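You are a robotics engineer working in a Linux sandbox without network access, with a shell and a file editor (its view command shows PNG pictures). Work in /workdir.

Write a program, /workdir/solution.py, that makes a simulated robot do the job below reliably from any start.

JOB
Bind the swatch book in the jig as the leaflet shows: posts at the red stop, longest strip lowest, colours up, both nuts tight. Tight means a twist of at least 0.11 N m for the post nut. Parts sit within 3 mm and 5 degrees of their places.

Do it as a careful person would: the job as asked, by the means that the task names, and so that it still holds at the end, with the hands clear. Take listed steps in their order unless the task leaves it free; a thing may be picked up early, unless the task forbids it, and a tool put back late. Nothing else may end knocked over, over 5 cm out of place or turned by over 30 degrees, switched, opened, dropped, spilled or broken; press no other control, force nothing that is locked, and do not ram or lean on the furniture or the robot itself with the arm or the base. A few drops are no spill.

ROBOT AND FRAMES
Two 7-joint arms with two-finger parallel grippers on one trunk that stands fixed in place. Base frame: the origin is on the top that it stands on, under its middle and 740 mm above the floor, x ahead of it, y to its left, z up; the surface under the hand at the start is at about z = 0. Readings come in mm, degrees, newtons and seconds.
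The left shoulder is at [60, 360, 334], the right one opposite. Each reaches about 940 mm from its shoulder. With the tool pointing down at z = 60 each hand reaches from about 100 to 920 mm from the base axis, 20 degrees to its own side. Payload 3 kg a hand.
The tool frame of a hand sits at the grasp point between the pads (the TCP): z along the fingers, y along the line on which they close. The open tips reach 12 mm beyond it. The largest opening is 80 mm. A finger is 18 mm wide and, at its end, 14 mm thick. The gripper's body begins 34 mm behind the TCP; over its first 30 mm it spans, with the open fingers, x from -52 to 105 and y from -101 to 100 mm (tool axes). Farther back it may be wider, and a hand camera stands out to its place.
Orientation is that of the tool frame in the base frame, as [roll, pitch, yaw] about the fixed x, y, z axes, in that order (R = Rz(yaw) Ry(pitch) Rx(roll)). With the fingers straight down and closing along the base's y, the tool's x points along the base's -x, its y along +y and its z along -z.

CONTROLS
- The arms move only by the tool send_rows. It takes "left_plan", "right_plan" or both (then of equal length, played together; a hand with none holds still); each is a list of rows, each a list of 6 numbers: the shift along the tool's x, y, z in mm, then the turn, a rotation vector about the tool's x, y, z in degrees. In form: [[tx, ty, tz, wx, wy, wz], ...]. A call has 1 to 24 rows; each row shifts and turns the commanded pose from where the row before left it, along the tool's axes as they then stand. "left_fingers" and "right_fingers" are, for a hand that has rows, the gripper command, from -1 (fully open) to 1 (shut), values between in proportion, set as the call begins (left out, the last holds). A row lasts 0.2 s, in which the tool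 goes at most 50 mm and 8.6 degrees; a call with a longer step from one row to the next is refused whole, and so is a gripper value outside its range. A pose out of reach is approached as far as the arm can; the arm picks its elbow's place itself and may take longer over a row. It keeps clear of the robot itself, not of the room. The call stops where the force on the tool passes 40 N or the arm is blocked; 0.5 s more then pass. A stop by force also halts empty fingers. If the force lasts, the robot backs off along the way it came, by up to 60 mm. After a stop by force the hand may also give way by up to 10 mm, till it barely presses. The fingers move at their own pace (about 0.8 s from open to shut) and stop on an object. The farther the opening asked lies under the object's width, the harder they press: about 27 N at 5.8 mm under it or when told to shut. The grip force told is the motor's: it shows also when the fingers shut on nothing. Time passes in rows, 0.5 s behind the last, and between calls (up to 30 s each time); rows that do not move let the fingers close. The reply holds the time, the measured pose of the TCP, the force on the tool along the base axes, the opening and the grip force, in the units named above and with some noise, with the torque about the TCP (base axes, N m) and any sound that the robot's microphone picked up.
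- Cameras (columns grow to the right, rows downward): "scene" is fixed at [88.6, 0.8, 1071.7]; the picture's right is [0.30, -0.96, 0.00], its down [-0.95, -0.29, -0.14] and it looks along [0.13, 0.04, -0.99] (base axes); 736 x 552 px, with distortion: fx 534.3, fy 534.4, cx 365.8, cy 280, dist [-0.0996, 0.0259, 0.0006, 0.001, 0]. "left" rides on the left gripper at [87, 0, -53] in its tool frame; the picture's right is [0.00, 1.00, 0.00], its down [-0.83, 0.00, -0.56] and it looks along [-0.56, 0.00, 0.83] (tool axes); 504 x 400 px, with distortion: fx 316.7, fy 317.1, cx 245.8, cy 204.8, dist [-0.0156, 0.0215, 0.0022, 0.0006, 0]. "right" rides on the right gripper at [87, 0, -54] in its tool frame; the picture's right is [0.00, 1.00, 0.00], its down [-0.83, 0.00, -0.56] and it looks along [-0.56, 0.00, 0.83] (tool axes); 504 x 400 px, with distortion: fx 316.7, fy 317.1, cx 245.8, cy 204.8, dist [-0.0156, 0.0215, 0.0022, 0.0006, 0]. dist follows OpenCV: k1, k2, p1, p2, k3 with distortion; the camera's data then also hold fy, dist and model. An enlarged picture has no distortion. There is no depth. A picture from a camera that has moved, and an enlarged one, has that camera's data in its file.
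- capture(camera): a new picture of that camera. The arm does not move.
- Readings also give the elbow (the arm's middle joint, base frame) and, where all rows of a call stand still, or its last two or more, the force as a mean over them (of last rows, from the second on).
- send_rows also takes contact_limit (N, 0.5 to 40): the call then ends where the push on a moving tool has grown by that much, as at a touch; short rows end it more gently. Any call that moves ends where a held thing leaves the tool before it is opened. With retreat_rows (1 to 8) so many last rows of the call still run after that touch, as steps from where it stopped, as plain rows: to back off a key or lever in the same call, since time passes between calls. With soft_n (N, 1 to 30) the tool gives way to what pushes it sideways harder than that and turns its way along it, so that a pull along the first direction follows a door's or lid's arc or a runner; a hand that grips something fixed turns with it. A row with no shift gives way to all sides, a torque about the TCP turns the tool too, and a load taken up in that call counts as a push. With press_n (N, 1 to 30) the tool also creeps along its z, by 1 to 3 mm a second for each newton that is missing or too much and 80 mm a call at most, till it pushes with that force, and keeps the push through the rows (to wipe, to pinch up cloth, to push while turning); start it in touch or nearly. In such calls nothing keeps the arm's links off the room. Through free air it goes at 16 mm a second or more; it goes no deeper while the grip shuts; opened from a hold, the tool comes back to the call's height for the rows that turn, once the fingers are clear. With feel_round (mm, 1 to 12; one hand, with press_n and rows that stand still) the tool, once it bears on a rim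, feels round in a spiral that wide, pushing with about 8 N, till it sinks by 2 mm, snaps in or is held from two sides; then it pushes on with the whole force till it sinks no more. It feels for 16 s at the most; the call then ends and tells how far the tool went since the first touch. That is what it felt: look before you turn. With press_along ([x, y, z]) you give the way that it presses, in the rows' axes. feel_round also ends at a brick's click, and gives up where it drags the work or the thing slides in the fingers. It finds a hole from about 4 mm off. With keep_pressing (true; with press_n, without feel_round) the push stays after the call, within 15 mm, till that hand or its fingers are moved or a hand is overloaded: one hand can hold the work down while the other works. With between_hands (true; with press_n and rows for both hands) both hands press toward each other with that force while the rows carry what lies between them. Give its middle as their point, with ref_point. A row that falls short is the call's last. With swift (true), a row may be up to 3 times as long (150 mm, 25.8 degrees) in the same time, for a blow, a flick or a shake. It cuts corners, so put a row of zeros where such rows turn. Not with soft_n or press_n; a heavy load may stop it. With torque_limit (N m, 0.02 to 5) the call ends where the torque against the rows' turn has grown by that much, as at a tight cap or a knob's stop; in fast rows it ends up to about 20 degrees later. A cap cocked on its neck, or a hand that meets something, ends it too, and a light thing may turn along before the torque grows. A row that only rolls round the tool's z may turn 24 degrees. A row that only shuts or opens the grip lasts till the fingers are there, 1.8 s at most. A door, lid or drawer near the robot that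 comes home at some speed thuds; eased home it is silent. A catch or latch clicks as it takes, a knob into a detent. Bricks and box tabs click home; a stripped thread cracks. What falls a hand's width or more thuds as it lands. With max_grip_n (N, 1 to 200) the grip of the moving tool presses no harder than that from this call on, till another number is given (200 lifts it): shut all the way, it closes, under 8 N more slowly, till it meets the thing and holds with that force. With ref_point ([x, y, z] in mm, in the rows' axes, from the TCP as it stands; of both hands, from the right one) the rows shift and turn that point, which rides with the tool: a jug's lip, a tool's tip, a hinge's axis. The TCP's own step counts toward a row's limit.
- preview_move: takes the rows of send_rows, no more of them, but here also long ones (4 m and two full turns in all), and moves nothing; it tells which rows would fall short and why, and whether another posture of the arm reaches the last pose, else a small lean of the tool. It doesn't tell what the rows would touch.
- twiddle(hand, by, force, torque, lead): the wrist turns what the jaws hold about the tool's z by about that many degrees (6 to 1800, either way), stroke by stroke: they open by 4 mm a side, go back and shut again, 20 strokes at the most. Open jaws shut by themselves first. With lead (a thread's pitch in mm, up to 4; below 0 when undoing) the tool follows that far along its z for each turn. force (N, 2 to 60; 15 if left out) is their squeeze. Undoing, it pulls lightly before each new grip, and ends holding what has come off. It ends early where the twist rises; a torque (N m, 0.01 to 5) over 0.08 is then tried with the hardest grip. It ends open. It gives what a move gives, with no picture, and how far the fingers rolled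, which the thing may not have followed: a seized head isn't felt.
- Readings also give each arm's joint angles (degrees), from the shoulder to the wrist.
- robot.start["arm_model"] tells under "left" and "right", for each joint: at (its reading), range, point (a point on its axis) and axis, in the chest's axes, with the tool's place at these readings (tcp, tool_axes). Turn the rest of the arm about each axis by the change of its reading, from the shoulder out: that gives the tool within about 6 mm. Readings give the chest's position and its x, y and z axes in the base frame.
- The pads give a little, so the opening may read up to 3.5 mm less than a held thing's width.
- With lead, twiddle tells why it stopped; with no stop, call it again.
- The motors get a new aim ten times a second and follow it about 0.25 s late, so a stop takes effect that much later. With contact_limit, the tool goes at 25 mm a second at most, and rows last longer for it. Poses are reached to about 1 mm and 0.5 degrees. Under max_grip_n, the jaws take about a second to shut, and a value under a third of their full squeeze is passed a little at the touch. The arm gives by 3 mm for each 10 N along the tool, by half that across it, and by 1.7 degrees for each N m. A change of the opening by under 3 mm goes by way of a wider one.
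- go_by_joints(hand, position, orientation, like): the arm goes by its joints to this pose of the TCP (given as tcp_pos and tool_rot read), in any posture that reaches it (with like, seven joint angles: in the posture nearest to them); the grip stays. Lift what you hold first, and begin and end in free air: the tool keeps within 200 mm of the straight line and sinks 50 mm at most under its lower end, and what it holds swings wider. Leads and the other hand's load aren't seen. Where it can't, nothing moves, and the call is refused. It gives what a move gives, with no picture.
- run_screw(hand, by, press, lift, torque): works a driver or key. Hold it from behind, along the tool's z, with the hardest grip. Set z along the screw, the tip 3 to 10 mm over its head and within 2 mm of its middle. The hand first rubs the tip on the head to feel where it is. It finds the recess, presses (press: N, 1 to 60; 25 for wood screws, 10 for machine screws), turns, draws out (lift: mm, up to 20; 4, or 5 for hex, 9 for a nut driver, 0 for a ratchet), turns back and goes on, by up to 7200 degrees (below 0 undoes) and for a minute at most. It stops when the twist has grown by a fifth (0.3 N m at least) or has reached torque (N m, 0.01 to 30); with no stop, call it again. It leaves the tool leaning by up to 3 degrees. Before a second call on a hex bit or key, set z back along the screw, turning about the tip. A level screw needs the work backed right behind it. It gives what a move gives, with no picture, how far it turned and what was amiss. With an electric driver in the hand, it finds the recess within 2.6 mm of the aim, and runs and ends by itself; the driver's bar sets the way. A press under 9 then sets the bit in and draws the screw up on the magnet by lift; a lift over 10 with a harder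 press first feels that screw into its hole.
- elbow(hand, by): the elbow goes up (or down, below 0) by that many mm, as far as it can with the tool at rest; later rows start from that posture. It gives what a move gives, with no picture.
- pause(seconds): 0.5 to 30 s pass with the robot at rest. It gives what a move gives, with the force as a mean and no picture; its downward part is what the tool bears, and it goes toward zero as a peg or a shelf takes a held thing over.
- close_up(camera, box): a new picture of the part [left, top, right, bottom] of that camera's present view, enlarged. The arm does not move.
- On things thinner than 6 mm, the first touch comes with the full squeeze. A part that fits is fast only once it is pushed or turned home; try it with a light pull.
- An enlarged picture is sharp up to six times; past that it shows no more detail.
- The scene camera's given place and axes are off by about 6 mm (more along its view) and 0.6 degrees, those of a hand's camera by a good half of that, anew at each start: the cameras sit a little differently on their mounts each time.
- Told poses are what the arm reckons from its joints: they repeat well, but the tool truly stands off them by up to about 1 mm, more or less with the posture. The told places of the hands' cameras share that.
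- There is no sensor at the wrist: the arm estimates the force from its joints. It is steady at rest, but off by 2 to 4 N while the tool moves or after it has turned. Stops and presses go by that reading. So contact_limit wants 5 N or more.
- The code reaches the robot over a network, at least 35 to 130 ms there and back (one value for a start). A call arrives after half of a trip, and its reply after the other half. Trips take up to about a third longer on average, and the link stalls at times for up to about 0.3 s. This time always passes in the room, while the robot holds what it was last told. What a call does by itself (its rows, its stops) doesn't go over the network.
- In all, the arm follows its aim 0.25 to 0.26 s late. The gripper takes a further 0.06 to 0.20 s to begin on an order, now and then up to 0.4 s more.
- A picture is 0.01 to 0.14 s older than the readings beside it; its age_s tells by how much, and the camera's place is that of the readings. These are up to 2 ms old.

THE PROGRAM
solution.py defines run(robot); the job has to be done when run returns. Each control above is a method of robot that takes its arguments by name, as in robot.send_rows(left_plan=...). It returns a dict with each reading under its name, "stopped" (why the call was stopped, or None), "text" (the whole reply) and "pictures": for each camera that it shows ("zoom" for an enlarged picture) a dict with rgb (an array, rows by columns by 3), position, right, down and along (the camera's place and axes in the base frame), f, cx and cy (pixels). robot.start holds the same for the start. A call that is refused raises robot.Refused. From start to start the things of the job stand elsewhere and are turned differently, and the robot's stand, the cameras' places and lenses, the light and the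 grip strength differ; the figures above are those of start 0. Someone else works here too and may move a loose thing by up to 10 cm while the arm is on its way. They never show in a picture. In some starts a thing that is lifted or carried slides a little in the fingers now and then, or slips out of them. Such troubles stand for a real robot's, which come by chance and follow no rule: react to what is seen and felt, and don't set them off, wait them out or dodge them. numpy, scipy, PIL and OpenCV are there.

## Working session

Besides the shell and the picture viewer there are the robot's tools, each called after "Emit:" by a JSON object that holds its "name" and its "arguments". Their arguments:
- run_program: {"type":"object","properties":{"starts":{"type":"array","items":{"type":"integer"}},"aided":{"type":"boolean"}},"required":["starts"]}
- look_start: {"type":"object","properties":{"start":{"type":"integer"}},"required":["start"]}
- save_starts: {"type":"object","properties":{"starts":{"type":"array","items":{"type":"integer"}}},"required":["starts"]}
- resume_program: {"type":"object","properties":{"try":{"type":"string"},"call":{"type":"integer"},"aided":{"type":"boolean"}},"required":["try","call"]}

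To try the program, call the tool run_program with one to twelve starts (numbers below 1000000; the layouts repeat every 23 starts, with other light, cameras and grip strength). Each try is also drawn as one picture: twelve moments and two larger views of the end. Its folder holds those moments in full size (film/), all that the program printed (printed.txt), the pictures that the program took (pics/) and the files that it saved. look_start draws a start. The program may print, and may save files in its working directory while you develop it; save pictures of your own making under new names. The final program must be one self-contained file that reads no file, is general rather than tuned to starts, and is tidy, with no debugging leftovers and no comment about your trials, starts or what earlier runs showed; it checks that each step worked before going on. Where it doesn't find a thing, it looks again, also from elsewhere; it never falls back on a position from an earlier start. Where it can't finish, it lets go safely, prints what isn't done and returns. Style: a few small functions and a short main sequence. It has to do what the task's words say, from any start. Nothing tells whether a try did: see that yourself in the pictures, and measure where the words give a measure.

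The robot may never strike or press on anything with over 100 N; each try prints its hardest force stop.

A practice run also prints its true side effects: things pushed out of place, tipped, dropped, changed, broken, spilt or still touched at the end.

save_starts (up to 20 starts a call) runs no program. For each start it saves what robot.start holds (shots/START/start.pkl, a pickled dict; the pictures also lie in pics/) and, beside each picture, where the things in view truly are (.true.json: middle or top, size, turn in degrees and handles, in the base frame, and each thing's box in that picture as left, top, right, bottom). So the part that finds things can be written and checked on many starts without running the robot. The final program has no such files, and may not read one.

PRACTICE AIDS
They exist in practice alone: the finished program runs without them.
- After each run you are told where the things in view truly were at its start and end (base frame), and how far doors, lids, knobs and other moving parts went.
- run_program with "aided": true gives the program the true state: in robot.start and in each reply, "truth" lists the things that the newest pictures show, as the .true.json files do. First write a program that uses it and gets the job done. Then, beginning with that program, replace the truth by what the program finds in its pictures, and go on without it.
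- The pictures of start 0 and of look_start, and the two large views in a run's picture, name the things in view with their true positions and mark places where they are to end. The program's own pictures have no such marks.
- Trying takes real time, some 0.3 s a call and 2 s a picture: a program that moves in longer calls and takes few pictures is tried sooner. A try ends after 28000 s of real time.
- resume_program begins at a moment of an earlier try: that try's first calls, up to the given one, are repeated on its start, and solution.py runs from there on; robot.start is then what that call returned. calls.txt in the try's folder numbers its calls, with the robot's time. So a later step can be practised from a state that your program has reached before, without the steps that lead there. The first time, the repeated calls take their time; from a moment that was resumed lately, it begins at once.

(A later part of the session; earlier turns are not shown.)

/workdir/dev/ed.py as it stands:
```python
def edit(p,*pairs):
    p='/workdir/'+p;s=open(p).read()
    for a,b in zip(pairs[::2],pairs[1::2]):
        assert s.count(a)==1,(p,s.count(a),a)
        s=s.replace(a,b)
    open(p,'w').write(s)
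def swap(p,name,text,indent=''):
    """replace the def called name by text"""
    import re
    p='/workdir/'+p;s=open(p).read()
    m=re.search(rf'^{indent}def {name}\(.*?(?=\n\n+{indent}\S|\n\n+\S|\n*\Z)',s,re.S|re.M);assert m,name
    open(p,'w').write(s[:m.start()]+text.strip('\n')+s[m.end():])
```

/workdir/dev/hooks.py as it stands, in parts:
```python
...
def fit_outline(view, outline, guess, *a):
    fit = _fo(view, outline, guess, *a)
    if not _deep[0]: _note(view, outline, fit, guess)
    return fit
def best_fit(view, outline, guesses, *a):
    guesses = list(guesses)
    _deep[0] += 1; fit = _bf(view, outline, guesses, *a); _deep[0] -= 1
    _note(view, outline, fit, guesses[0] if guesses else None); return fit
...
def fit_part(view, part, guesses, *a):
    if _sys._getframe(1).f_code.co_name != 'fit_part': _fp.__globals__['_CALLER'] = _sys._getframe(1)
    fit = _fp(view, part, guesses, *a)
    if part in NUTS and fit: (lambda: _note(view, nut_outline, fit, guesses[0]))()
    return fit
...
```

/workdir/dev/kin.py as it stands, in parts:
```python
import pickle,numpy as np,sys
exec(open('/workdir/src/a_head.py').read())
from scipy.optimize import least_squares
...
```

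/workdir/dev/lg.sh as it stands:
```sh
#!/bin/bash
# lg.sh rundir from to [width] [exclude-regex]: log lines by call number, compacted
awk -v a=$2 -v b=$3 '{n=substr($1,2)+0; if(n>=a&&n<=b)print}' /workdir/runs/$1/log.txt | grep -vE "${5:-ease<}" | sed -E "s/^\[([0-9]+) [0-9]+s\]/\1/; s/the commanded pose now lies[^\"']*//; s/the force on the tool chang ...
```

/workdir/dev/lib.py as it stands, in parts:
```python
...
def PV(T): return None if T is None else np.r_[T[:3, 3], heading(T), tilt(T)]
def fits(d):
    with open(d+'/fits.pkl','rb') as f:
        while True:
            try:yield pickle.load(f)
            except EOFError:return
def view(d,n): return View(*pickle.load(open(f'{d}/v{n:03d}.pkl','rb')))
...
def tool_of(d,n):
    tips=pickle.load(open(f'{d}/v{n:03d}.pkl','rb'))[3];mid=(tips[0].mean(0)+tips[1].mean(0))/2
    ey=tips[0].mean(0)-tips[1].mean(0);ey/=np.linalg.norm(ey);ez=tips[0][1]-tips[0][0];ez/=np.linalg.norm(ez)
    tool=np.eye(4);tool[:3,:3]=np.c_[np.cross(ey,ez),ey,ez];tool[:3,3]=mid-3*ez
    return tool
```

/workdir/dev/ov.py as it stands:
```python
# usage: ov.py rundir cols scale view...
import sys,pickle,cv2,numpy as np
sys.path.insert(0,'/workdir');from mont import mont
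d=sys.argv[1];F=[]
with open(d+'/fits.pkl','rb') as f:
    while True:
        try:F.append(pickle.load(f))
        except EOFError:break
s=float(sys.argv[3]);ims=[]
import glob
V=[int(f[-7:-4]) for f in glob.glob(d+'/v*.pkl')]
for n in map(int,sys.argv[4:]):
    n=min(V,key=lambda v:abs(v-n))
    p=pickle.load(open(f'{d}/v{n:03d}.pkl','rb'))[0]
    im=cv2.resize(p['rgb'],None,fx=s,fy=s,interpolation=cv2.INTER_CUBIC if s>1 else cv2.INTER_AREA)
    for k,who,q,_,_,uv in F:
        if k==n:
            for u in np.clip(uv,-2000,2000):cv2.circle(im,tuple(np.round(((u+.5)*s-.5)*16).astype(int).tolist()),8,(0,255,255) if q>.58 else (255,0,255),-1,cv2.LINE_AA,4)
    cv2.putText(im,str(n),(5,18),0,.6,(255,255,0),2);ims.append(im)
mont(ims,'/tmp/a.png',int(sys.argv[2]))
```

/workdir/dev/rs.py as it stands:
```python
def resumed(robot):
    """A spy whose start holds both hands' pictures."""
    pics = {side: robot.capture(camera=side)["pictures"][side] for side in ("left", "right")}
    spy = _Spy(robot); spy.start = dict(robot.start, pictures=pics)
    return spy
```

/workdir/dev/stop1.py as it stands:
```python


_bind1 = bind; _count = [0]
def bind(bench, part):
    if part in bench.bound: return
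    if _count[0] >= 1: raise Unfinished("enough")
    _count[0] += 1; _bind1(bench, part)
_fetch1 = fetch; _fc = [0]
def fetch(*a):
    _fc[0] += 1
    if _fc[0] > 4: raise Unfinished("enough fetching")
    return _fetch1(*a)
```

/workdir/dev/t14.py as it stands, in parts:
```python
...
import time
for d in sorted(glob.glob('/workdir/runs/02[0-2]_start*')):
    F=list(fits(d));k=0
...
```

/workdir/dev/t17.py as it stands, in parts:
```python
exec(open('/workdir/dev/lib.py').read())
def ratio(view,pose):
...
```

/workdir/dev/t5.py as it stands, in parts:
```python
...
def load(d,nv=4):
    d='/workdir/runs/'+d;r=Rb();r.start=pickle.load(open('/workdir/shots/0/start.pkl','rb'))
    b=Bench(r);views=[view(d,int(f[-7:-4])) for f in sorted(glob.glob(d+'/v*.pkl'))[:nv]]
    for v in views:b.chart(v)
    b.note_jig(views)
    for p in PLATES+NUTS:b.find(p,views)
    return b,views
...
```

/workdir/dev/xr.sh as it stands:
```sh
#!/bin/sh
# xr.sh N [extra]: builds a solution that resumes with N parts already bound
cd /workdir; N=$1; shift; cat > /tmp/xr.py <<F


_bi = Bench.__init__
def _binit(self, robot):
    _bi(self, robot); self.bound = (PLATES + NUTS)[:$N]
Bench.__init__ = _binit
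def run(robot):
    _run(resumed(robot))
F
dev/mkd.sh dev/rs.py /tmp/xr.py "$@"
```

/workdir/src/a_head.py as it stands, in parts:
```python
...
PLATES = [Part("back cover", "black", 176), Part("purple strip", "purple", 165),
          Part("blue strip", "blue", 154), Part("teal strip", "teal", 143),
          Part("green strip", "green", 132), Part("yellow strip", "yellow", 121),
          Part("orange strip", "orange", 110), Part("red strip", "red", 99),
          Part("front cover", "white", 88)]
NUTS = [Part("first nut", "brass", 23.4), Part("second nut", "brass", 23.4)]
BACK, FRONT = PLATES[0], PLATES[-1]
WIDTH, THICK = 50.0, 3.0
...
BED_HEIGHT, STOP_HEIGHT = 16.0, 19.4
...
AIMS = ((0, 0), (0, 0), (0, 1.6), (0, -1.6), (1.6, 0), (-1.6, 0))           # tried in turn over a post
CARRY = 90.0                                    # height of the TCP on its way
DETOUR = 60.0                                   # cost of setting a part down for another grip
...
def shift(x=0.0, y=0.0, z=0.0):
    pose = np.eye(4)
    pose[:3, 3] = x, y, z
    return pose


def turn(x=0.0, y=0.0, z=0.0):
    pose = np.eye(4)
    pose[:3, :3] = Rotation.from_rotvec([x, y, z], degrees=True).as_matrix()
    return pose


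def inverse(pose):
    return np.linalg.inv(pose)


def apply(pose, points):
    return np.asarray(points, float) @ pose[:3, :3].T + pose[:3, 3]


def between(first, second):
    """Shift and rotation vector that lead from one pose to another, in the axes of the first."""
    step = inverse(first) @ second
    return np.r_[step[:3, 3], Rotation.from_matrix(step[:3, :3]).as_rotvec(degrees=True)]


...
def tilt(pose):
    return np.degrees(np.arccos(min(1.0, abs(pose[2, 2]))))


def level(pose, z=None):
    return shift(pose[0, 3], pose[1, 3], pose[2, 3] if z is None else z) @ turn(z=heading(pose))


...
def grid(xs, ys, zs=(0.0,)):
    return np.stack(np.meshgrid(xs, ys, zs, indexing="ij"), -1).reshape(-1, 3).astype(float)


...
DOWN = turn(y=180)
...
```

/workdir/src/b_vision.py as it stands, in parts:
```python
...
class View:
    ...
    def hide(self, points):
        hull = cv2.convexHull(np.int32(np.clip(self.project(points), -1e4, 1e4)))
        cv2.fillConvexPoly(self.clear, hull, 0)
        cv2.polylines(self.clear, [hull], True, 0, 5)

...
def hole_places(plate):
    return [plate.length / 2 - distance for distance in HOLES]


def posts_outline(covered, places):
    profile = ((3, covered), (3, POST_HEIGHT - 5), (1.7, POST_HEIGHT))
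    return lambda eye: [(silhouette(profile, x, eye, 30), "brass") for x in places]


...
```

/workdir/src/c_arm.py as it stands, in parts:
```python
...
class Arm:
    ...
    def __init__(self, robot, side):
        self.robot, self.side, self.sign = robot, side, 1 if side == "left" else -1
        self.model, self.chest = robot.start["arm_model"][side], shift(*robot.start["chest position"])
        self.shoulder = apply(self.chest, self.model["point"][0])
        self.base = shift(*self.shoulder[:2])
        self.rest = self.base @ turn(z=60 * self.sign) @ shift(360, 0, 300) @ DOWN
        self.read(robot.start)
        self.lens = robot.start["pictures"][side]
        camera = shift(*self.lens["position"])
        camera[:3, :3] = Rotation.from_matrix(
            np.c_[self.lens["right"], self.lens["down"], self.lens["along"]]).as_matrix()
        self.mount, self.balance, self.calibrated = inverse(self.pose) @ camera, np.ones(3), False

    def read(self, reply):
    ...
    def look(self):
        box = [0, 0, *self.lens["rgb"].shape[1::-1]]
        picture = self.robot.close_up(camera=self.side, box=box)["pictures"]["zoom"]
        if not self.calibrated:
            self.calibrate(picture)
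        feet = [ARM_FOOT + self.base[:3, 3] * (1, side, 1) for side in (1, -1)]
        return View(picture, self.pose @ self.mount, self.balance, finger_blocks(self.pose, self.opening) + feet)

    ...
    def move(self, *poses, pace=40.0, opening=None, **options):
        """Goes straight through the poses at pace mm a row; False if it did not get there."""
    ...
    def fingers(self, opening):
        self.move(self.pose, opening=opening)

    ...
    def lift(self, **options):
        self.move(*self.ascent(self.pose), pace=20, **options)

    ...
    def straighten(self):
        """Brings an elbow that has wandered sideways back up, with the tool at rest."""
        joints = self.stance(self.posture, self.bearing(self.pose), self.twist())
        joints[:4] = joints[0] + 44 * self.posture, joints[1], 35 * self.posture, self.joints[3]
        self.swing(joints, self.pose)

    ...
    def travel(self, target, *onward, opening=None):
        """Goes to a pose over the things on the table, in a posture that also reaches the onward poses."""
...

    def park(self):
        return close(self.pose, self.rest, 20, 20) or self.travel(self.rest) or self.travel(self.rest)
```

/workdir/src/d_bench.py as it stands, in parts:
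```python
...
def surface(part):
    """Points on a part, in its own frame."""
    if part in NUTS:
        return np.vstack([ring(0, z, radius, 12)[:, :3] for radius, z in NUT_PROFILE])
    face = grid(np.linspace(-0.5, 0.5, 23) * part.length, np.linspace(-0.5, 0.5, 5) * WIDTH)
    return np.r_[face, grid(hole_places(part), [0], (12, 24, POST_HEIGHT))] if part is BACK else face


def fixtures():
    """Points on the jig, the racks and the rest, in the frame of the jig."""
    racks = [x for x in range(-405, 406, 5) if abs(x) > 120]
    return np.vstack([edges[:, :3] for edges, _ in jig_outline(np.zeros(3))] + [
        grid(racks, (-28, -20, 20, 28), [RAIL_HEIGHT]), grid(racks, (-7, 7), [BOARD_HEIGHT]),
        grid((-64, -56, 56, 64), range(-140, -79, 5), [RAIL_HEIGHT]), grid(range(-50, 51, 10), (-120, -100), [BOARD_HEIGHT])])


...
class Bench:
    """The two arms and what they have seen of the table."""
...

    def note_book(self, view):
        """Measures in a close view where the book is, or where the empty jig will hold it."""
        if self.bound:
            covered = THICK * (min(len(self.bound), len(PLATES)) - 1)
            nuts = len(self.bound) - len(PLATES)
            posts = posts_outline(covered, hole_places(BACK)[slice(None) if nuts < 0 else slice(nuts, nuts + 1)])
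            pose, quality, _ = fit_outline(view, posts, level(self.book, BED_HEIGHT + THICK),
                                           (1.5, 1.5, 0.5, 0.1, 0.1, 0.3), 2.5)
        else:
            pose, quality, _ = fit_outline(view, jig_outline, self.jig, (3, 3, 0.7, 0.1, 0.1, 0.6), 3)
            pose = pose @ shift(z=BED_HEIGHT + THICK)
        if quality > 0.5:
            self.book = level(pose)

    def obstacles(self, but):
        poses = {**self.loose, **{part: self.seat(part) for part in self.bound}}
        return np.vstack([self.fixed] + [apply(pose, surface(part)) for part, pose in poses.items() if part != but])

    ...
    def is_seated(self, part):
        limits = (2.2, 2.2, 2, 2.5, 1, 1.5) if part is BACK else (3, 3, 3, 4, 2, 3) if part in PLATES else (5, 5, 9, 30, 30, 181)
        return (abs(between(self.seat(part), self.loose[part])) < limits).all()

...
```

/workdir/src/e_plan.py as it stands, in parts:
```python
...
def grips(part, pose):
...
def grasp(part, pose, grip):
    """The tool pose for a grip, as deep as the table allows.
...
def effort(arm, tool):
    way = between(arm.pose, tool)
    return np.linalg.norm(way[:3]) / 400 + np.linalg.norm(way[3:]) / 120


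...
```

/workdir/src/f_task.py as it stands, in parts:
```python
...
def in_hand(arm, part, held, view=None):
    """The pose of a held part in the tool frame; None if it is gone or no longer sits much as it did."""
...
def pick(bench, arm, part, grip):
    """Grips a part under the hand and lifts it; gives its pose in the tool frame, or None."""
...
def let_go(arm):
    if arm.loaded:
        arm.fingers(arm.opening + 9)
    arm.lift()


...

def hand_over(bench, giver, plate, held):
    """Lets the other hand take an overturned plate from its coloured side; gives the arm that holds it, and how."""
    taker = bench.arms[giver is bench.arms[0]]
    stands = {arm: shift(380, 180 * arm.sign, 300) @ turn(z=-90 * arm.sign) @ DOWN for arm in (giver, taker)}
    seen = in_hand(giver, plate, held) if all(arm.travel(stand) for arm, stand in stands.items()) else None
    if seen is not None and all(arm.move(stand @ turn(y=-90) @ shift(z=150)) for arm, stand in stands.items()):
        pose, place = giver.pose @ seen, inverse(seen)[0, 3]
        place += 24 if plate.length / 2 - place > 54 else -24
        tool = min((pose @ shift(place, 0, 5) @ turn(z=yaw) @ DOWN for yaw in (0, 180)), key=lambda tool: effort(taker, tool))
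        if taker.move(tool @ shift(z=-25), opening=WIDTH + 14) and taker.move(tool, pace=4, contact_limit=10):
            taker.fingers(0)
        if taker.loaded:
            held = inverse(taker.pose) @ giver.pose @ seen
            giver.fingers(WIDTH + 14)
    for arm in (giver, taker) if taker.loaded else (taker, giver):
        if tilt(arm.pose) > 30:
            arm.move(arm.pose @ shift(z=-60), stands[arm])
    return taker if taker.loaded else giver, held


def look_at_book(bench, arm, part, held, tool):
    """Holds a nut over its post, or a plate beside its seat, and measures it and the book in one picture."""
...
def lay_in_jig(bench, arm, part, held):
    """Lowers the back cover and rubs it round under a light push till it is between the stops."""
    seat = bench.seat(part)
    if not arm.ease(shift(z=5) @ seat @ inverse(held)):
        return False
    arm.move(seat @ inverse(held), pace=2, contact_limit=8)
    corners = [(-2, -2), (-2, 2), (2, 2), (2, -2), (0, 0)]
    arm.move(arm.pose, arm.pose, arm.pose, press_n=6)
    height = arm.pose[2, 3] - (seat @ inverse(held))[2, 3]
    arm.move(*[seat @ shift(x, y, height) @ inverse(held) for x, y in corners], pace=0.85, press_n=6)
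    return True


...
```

```bash
cd /workdir && python - <<'E'
exec(open('dev/ed.py').read())
swap('src/f_task.py','hand_over','''
def hand_over(bench, giver, plate, held):
    """Lets the other hand take an overturned plate from its coloured side; gives the arm that holds it, and how."""
    taker = bench.arms[giver is bench.arms[0]]
    seen = in_hand(giver, plate, held) if giver.travel(giver.ready) and taker.travel(taker.ready) else None
    if seen is not None and giver.hold_out() and taker.hold_out():
        pose, place = giver.pose @ seen, inverse(seen)[0, 3]
        place += 24 if plate.length / 2 - place > 54 else -24
        tool = min((pose @ shift(place, 0, 5) @ turn(z=yaw) @ DOWN for yaw in (0, 180)), key=lambda tool: effort(taker, tool))
        if taker.move(tool @ shift(z=-25), opening=WIDTH + 14) and taker.move(tool, pace=4, contact_limit=10):
            taker.fingers(0)
        if taker.loaded:
            held = inverse(taker.pose) @ giver.pose @ seen
            giver.fingers(WIDTH + 14)
    for arm in (giver, taker) if taker.loaded else (taker, giver):
        if tilt(arm.pose) > 30:
            arm.move(arm.pose @ shift(z=-60), arm.ready)
    return taker if taker.loaded else giver, held
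''')
edit('src/c_arm.py','''        self.read(robot.start)
''','''        self.ready = shift(460, 180 * self.sign, 330) @ turn(z=-90 * self.sign) @ DOWN
        self.read(robot.start)
''','''    def park(self):''','''    def hold_out(self):
        """From the ready pose, turns the fingers towards the other hand."""
        self.straighten()
        return self.move(self.ready @ turn(y=-90) @ shift(z=150))

    def park(self):''')
E
dev/xr.sh 2 dev/stop1.py
```

```text
(no output)
```

Emit:
{"name": "resume_program", "arguments": {"try": "022_start16", "call": 114, "aided": true}}

```text
start 16: the program ran to its end; ended at 571 s after 253 calls; force stops 0; side effects: none; picture: runs/029_start16/film.png
truly, at the start (base frame, mm): back cover middle [376.0, 400.0, 27.0], turned 109.0 degrees; colour strip middle [339.0, -99.0, 10.0], turned 8.0 degrees; colour strip middle [234.0, 706.0, 12.0], turned -3.0 degrees; colour strip middle [270.0, 525.0, 14.0], turned 0.0 degrees; colour strip middle [263.0, 634.0, 14.0], turned -1.0 degrees; colour strip middle [270.0, 75.0, 14.0], turned 0.0 degrees; colour strip middle [264.0, -9.0, 14.0], turned 1.0 degrees; colour strip middle [270.0, 450.0, 14.0], turned 0.0 degrees; front cover middle [162.0, 180.0, 2.0], turned 5.0 degrees; post nut middle [452.0, 247.0, 12.0], turned -113.0 degrees; post nut middle [420.0, 124.0, 12.0], turned -117.0 degrees; green ink can middle [635.0, -30.0, 46.0], turned -87.0 degrees; orange ink can middle [645.0, -165.0, 46.0], turned -80.0 degrees; leaflet middle [601.0, 315.0, 133.0], turned -92.0 degrees; keeper bar middle [335.0, -210.0, 15.0], turned 0.0 degrees
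truly, at the end (base frame, mm): back cover middle [271.0, 301.0, 35.0], turned -90.0 degrees; colour strip middle [271.0, 307.0, 22.0], turned -91.0 degrees; colour strip middle [271.0, 312.0, 25.0], turned -90.0 degrees; colour strip middle [270.0, 525.0, 14.0], turned 0.0 degrees; colour strip middle [265.0, 632.0, 14.0], turned -1.0 degrees; colour strip middle [270.0, 75.0, 14.0], turned 0.0 degrees; colour strip middle [264.0, -9.0, 14.0], turned 1.0 degrees; colour strip middle [270.0, 450.0, 14.0], turned 0.0 degrees; front cover middle [162.0, 180.0, 2.0], turned 5.0 degrees; post nut middle [452.0, 247.0, 12.0], turned -113.0 degrees; rubber wheel middle [403.0, -691.0, 22.0], turned -90.0 degrees; brush wheel middle [403.0, -611.0, 22.0], turned -90.0 degrees
Stopped at: teal strip (enough). Not done: teal strip, green strip, yellow strip, orange strip, red strip, front cover, first nut, second nut, tightening the nuts.
```

```bash
cd /workdir && python dev/sm.py 029_start16; dev/lg.sh 029_start16 16 52 200 'ease<|find_part|change_post'
```

```text
029_start16 | blu@0:l0,hand_over46,setdown52,l0,THREAD119,setdown123,l1,THREAD181,setdown185,l1 | end 251 3]
16 glide<travel l [325.7 299.5 140.1] [179.9 -26.9 -179.7] w 79.9 q [-16 -11 28 161 12 57 2] 
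17 FIT find_jig view 17 [269.47 302.43 0.84 90.14 0.02] q 0.61 moved [-2.57 0.53 0.84 -0.01 -0.02 0.14]
17 >> choose blue strip -> (71.4 left0 (37.0 180 0 3 50.0 6.8))
18 glide<travel l [310.9 653.3 88.9] [-179.9 -4.6 -114.5] w 79.9 q [-46 6 -4 156 5 23 12] 
19 FIT sight blue strip UNDER view 19 [325.23 680.82 15.29 -113.49 8.22] q 0.99 moved [7.51 2.99 1.32 0.97 -3.7 0.51]
19 >> choose blue strip -> (66.3 left0 (29.0 180 0 7 50.0 3.6))
20 pick<fetch l [308.5 642.1 55.4] [-179.0 -8.2 -113.5] w 56.2 q [-52 12 3 154 8 21 10] 
21 FIT sight blue strip UNDER view 21 [325.89 680.64 15.32 -113.61 8.56] q 0.96 moved [-0.1 0.68 0.03 0.02 -0.34 -0.13]
26 pick<fetch l [307.1 637.7 28.5] [-178.8 -8.4 -113.5] w 56.2 q [-52 17 4 154 9 17 9] {cl8} 
27 fingers<pick l [307.3 637.8 28.3] [-179.1 -8.3 -113.3] w 49.3 q [-52 17 3 154 8 17 10] 
28 pick<fetch l [307.0 638.3 57.5] [-179.1 -8.4 -113.3] w 49.3 q [-51 11 3 155 8 22 10] 
29 FIT in_hand blue strip UNDER view 29 [325.69 681.32 44.6 -114.43 8. ] q 0.89 moved [-0.2 0.02 0.2 -1.21 0.57 -0.66]
29 >> pick left0 blue strip -> [-48.31 -0.01 8.91 1.13 1.08]
30 glide<travel l [458.5 180.0 331.8] [179.9 0.4 89.9] w 49.3 q [5 -20 18 139 8 60 -72] 
31 glide<travel l [458.4 180.1 331.5] [179.9 0.4 89.9] w 49.3 q [5 -20 18 139 8 60 -72] 
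32 glide<travel r [460.4 -180.2 330.9] [179.8 0.1 -90.1] w 79.9 q [51 -21 -26 138 -10 61 -58] 
33 glide<travel r [460.4 -180.2 330.8] [179.8 0.1 -90.2] w 79.9 q [51 -21 -26 138 -10 61 -58] 
34 FIT in_hand blue strip UNDER view 34 [458.94 132.9 321.92 88.99 4.42] q 0.69 moved [1.2 -0.57 -4.01 1.08 -5.2 0.17]
35 swing<straighten l [458.2 180.0 331.4] [179.9 0.4 89.9] w 49.3 q [25 -19 -1 139 0 60 -66] 
36 swing<straighten l [458.1 179.9 331.5] [179.9 0.4 89.9] w 49.3 q [25 -19 -1 139 0 60 -66] 
37 hold_out<hand_over l [460.9 30.1 329.9] [86.0 89.8 -3.8] w 49.3 q [47 -3 -28 145 105 77 -144] 
38 swing<straighten r [460.5 -180.2 330.7] [179.7 0.1 -90.1] w 79.9 q [25 -18 -1 139 0 60 -66] 
39 swing<straighten r [460.5 -180.2 330.9] [179.8 0.1 -90.1] w 79.9 q [25 -18 -1 139 0 60 -66] 
40 hold_out<hand_over r [460.8 -29.7 330.6] [79.9 90.0 169.7] w 79.9 q [47 -3 -28 145 105 77 -144] 
41 hand_over<deliver r [461.2 -11.0 350.3] [-13.6 84.9 76.6] w 64.1 q [48 -2 -27 143 109 80 -145] 
42 hand_over<deliver r [462.4 14.2 351.6] [-13.7 84.9 76.6] w 64.1 q [49 0 -25 141 112 79 -145] {cl10} 
43 fingers<hand_over r [461.6 14.7 352.0] [-13.8 85.1 76.5] w 49.0 q [49 0 -25 141 112 78 -145] 
44 fingers<hand_over l [460.5 30.3 330.2] [77.1 90.0 -12.7] w 64.4 q [47 -3 -28 145 105 77 -144] 
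45 hand_over<deliver l [461.3 180.1 329.1] [179.8 0.1 90.0] w 64.4 q [24 -18 0 139 0 59 -66] 
46 hand_over<deliver r [460.7 -180.9 330.9] [180.0 -0.3 -90.0] w 49.0 q [25 -18 0 139 0 60 -66] 
46 >> hand_over left0 blue strip -> (right0 [-24.49 -0.3 4.56 -179.96 179.88])
47 glide<travel l [241.1 672.5 301.3] [179.9 0.1 -120.2] w 64.4 q [-40 -33 -19 154 -12 58 10] 
48 glide<travel l [241.4 672.3 301.4] [179.9 0.1 -120.3] w 64.4 q [-40 -33 -19 154 -12 58 10] 
48 >> free_spot right0 blue strip -> [440. -80. 3. -90. 0.]
49 glide<travel r [438.2 -103.6 20.8] [179.8 0.3 -90.0] w 49.0 q [30 25 3 143 -5 12 -52] 
50 set_down<deliver r [439.8 -104.3 12.4] [179.9 -0.3 -90.0] w 49.0 q [31 26 2 142 -6 12 -52] {cl8} 
51 fingers<let_go r [439.8 -104.3 12.4] [179.9 -0.3 -90.0] w 58.0 q [31 26 2 142 -6 12 -52] 
52 lift<let_go r [439.8 -104.6 89.9] [179.9 -0.3 -90.0] w 58.0 q [28 13 5 145 -4 22 -53] 
52 >> set_down right0 blue strip -> None
```

```bash
cd /workdir && grep -E "note_book|>> (thread|look_at)" runs/029_start16/log.txt | cut -c1-170; python dev/ov.py runs/029_start16 2 1 17 $(grep note_book runs/029_start16/log.txt | sed -E 's/^\[([0-9]+).*/\1/')
```

```text
[77 396s]   FIT note_book view 77 [268.92 302.39  19.05  90.16   0.  ] q 0.25 moved [-0.04  0.54  0.05 -0.   -0.    0.02]
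[77 396s] >> look_at_book left1 blue strip -> [ 24.97   0.89  13.59  -0.45 170.93]
[119 432s] >> thread left1 blue strip -> False
[139 457s]   FIT note_book view 139 [268.73 302.61  19.    90.16   0.  ] q 0.28 moved [ 0.18  0.74  0.    0.   -0.    0.03]
[139 457s] >> look_at_book left1 blue strip -> [ 24.74   0.94   8.36  -0.31 179.72]
[181 493s] >> thread left1 blue strip -> False
[201 519s]   FIT note_book view 201 [268.12 302.56  19.05  90.22   0.  ] q 0.23 moved [ 0.13  1.35  0.05 -0.   -0.    0.08]
[201 519s] >> look_at_book left1 blue strip -> [ 25.59   1.01   8.36  -0.25 179.8 ]
[243 556s] >> thread left1 blue strip -> True
```

View /tmp/a.png

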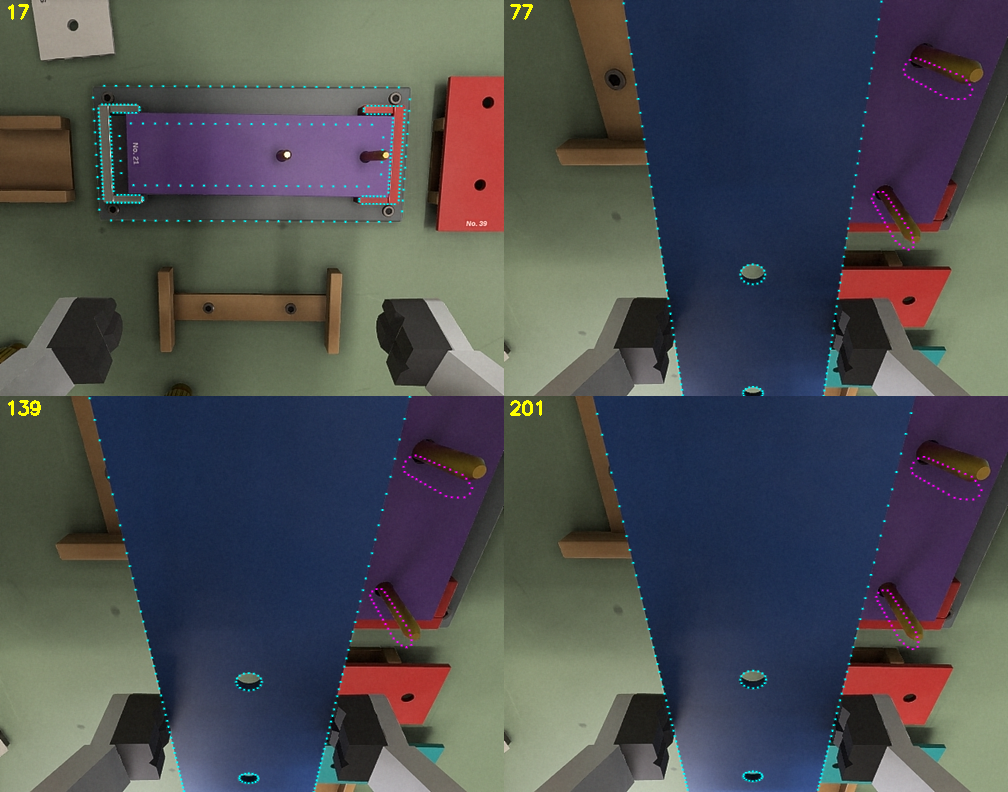

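```bash
cd /workdir && python - <<'E'
exec(open('dev/ed.py').read())
swap('src/d_bench.py','note_book','''
    def note_book(self, view):
        """Measures in a close view where the book is, or where the empty jig will hold it."""
        if self.bound:
            covered = THICK * (min(len(self.bound), len(PLATES)) - 1)
            nuts = len(self.bound) - len(PLATES)
            posts = posts_outline(covered, hole_places(BACK)[slice(None) if nuts < 0 else slice(nuts, nuts + 1)])
            guesses = [level(self.book, BED_HEIGHT + THICK) @ shift(*offset) for offset in grid((-3, 0, 3), (-3, 0, 3))]
            rough = best_fit(view, posts, guesses, (1.5, 1.5, 0.1, 0.1, 0.1, 0.3), 2.5).pose
            pose, quality, _ = fit_outline(view, posts, rough, (1.5, 1.5, 0.5, 0.1, 0.1, 0.3), 1.5)
        else:
            pose, quality, _ = best_fit(view, jig_outline, [self.jig @ shift(y=y) for y in (-4, 0, 4)],
                                        (3, 3, 0.7, 0.1, 0.1, 0.6), 4)
            pose = pose @ shift(z=BED_HEIGHT + THICK)
        if quality > 0.5:
            self.book = level(pose)
''','    ')
edit('src/f_task.py','corners = [(-2, -2), (-2, 2), (2, 2), (2, -2), (0, 0)]','corners = RUB * np.array([(-1, -1), (-1, 1), (1, 1), (1, -1), (0, 0)])')
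edit('src/a_head.py','CARRY = 90.0 ','RUB = 3.0                                       # how far the back cover is rubbed about between the stops\nCARRY = 90.0 ')
E
cat > dev/t19.py <<'E'
exec(open('/workdir/dev/lib.py').read())
import re
class B: note_book=Bench.note_book
rows=[]
for d in sorted(glob.glob('/workdir/runs/02[0-2]_start*'))+['/workdir/runs/029_start16']:
    F=list(fits(d))
    for n,who,q,pose,guess,_ in F:
        if who=='note_book':
            w,held=[(w,p) for m,w,_,p,_,_ in F if m==n and w.startswith('in_hand')][-1]
            part=[p for p in PLATES+NUTS if p.name in w][0];v=view(d,n)
            v.hide(apply(held,np.r_[surface(part),surface(part)-(0,0,THICK)]))
            b=B();b.bound=(PLATES+NUTS)[:(PLATES+NUTS).index(part)];b.book=b.jig=guess;b.note_book(v)
            rows.append((round(float(np.hypot(*(b.book-pose)[:2,3])),2),d[-11:],n,part.name,round(float(q),2),str(PV(pose)),str(PV(b.book))))
print(len(rows),np.percentile([r[0] for r in rows],[50,80,90]))
for r in sorted(rows)[-26:]:print(*r)
E
python dev/t19.py
cat > dev/x2.py <<'E'


def run(robot):
    global RUB
    robot = resumed(robot); bench = Bench(robot); arm = bench.arms[0]
    arm.mount, arm.balance, arm.calibrated = np.array(MOUNT), np.array(BAL), True
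    bench.jig = shift(270, 400) @ turn(z=90); bench.book = true = bench.jig @ shift(z=19); bench.fixed = apply(bench.jig, fixtures())
    held = np.array(HELD)
    for RUB, bias in [(r, b) for b in ((0, 2.2), (0, -2.2), (2.2, 0), (-2.2, 0), (2, 2), (-2, -2), (0, 0)) for r in (2.0, 3.0)]:
        tool = true @ inverse(held)
        held = look_at_book(bench, arm, BACK, held, tool)
        bench.book = true @ shift(*bias)
        lay_in_jig(bench, arm, BACK, held); let_go(arm); arm.lift(opening=80)
        bench.book = true
        fit = fit_part(arm.look(), BACK, [true]); bench.loose[BACK] = fit.pose
        print(RUB, bias, bench.is_seated(BACK), between(true, fit.pose), [(t.get('centre'), t.get('tilt')) for t in robot.truth if t['name'] == 'back cover'])
        bench.book = shift(500)
        held = pick(bench, arm, BACK, min(grips(BACK, true)[-2:], key=lambda g: effort(arm, grasp(BACK, true, g))))
        bench.book = true
E
python - <<'E'
exec(open('/workdir/dev/lib.py').read())
d='/workdir/runs/022_start17';p=pickle.load(open(d+'/v034.pkl','rb'));t=tool_of(d,34)
h=[p for m,w,_,p,_,_ in fits(d) if m==34 and w.startswith('in_hand')][-1]
open('/tmp/c.py','w').write(f"\nMOUNT={(inverse(t)@p[1]).tolist()}\nBAL={list(map(float,p[2]))}\nHELD={(inverse(t)@h).tolist()}\n")
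E
dev/mkd.sh dev/rs.py /tmp/c.py dev/x2.py
```

```text
177 [0.1 0.3 1.5]
0.58 021_start11 295 red strip 0.5 [270.5   0.7  18.8  89.9   0. ] [271.1   0.9  19.1  90.    0. ]
0.63 021_start29 158 purple strip 0.7 [269.2 300.6  18.9  90.1   0. ] [268.6 300.8  19.   89.8   0. ]
0.65 /021_start2 277 front cover 0.53 [270.  299.6  18.9  89.9   0. ] [270.7 299.4  19.   90.1   0. ]
0.74 021_start23 117 blue strip 0.46 [269.4   0.6  18.9  90.    0. ] [268.7   0.3  19.   89.9   0. ]
0.81 022_start12 410 back cover 0.68 [267.9 300.5   0.   90.3   0. ] [267.  300.5  19.1  91.    0. ]
0.93 022_start17 216 yellow strip 0.47 [270.9 399.7  19.   89.3   0. ] [270.3 400.4  18.8  89.2   0. ]
1.0 /021_start7 329 front cover 0.62 [270.6 298.5  18.8  90.    0. ] [270.7 297.5  19.   89.9   0. ]
1.26 /020_start5 87 blue strip 0.45 [270.    0.7  19.   89.8   0. ] [270.9  -0.2  18.8  89.6   0. ]
1.97 022_start12 224 back cover 0.52 [269.  300.4   0.6  91.4   0. ] [270.9 300.2  19.1  89.9   0. ]
3.12 022_start12 384 back cover 0.49 [267.5 300.8  -0.1  91.4   0. ] [270.6 300.7  19.4  89.9   0. ]
3.37 022_start17 346 first nut 0.62 [270.7 400.4  19.   89.4   0. ] [268.9 403.3  19.   89.4   0. ]
3.83 022_start12 136 back cover 0.37 [267.2 300.9   0.1  90.5   0. ] [271.  300.9  19.1  90.3   0. ]
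3.85 022_start12 161 back cover 0.38 [267.  301.1   0.1  90.5   0. ] [270.9 301.1  19.1  90.3   0. ]
3.88 022_start12 274 back cover 0.32 [267.3 300.3   0.1  90.6   0. ] [271.1 300.5  19.1  90.3   0. ]
3.93 022_start12 335 back cover 0.34 [266.9 300.7   0.1  90.5   0. ] [270.8 300.7  19.2  90.2   0. ]
3.97 022_start12 109 back cover 0.44 [267.  301.    0.1  90.3   0. ] [270.9 301.   19.1  90.2   0. ]
3.99 022_start12 249 back cover 0.38 [266.9 300.5   0.1  90.4   0. ] [270.9 300.5  19.1  90.3   0. ]
4.06 022_start12 59 back cover 0.44 [267.1 301.2   0.1  90.4   0. ] [271.2 301.2  19.   90.4   0. ]
4.09 022_start12 186 back cover 0.52 [267.  301.5   0.1  90.2   0. ] [271.1 301.2  19.1  90.2   0. ]
4.14 029_start16 77 blue strip 0.25 [268.9 302.4  19.1  90.2   0. ] [267.7 298.4  19.1  90.1   0. ]
4.32 022_start12 299 back cover 0.42 [266.5 300.5   0.1  90.1   0. ] [270.8 300.4  19.1  90.2   0. ]
4.51 022_start12 84 back cover 0.5 [266.4 301.1   0.1  90.    0. ] [270.9 301.   19.   90.3   0. ]
4.66 029_start16 201 blue strip 0.23 [268.1 302.6  19.   90.2   0. ] [267.8 297.9  19.   90.1   0. ]
4.74 029_start16 139 blue strip 0.28 [268.7 302.6  19.   90.2   0. ] [267.  298.2  19.1  90.    0. ]
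4.83 022_start12 358 back cover 0.46 [266.9 300.8  -0.3  91.2   0. ] [270.2 297.3  19.2  90.    0. ]
4.89 022_start12 34 back cover 0.45 [266.1 301.4   0.1  90.    0. ] [270.9 301.4  19.1  90.2   0. ]
```

Emit:
{"name": "resume_program", "arguments": {"try": "022_start17", "call": 34, "aided": true}}

```text
start 17: the program ran to its end; ended at 524 s after 335 calls; force stops 0; side effects: book back is still touched; picture: runs/030_start17/film.png
truly, at the start (base frame, mm): back cover middle [395.0, 445.0, 28.0], turned 173.0 degrees; colour strip middle [316.0, -9.0, 11.0], turned -8.0 degrees; colour strip middle [279.0, 790.0, 14.0], turned -2.0 degrees; colour strip middle [270.0, 625.0, 14.0], turned 0.0 degrees; colour strip middle [270.0, 700.0, 14.0], turned 0.0 degrees; colour strip middle [270.0, 175.0, 14.0], turned 0.0 degrees; colour strip middle [267.0, 93.0, 14.0], turned -3.0 degrees; colour strip middle [270.0, 550.0, 14.0], turned 0.0 degrees; front cover middle [302.0, 245.0, 13.0], turned -2.0 degrees; post nut middle [419.0, 260.0, 12.0], turned -77.0 degrees; post nut middle [378.0, 174.0, 12.0], turned 174.0 degrees; green ink can middle [635.0, 70.0, 46.0], turned -87.0 degrees; leaflet middle [604.0, 400.0, 133.0], turned -90.0 degrees; orange ink can middle [645.0, -65.0, 46.0], turned -80.0 degrees; keeper bar middle [335.0, -110.0, 15.0], turned 0.0 degrees; thumb nut middle [400.0, -190.0, 13.0], turned -180.0 degrees
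truly, at the end (base frame, mm): back cover middle [271.0, 403.0, 51.0], turned -90.0 degrees; colour strip middle [316.0, -9.0, 11.0], turned -8.0 degrees; colour strip middle [279.0, 790.0, 14.0], turned -2.0 degrees; colour strip middle [270.0, 625.0, 14.0], turned 0.0 degrees; colour strip middle [270.0, 700.0, 14.0], turned 0.0 degrees; colour strip middle [270.0, 175.0, 14.0], turned 0.0 degrees; colour strip middle [267.0, 93.0, 14.0], turned -3.0 degrees; colour strip middle [270.0, 550.0, 14.0], turned 0.0 degrees; front cover middle [302.0, 245.0, 13.0], turned -2.0 degrees; post nut middle [419.0, 260.0, 12.0], turned -77.0 degrees; leaflet middle [604.0, 400.0, 133.0], turned -90.0 degrees; rubber wheel middle [403.0, -591.0, 22.0], turned -90.0 degrees; brush wheel middle [403.0, -511.0, 22.0], turned -90.0 degrees
2.0 (0, 2.2) False [-1.09  1.66  2.63  3.55 -0.04 -0.46] [([269.0, 399.0, 36.0], 4)]
3.0 (0, 2.2) False [-0.36  2.22  1.83  3.29 -0.22  0.74] [([269.0, 400.0, 36.0], 4)]
2.0 (0, -2.2) False [-0.11 -2.21  2.8  -0.85  1.21  0.83] [([272.0, 400.0, 36.0], 1)]
3.0 (0, -2.2) True [ 0.99 -1.03  0.37 -0.67 -0.19 -0.31] [([271.0, 401.0, 35.0], 0)]
2.0 (2.2, 0) True [ 0.82 -0.03  0.05 -1.09 -0.23  0.14] [([270.0, 401.0, 35.0], 0)]
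3.0 (2.2, 0) True [ 1.06  0.7   0.06 -0.91 -0.2  -0.32] [([269.0, 401.0, 35.0], 0)]
2.0 (-2.2, 0) True [-0.25 -0.29  0.12 -0.93 -0.32 -0.12] [([270.0, 399.0, 35.0], 0)]
3.0 (-2.2, 0) True [-0.32 -0.45  0.05 -0.91 -0.41 -0.18] [([270.0, 399.0, 35.0], 0)]
2.0 (2, 2) False [ 0.58  2.46  1.67  3.14 -0.31  0.05] [([268.0, 400.0, 36.0], 4)]
3.0 (2, 2) False [ 0.24  2.99  1.97  3.31 -0.24  1.1 ] [([268.0, 400.0, 36.0], 4)]
2.0 (-2, -2) False [-2.31 -2.17  2.72 -0.93  1.27  0.82] [([272.0, 398.0, 36.0], 1)]
3.0 (-2, -2) False [-2.12 -2.01  4.05 -5.66  1.59 -1.26] [([272.0, 398.0, 36.0], 1)]
2.0 (0, 0) False [ 0.48  1.8   1.95  3.24 -0.23  0.59] [([269.0, 400.0, 36.0], 4)]
3.0 (0, 0) True [ 0.86 -0.85  0.61 -0.52  0.05 -0.5 ] [([271.0, 401.0, 35.0], 0)]
```

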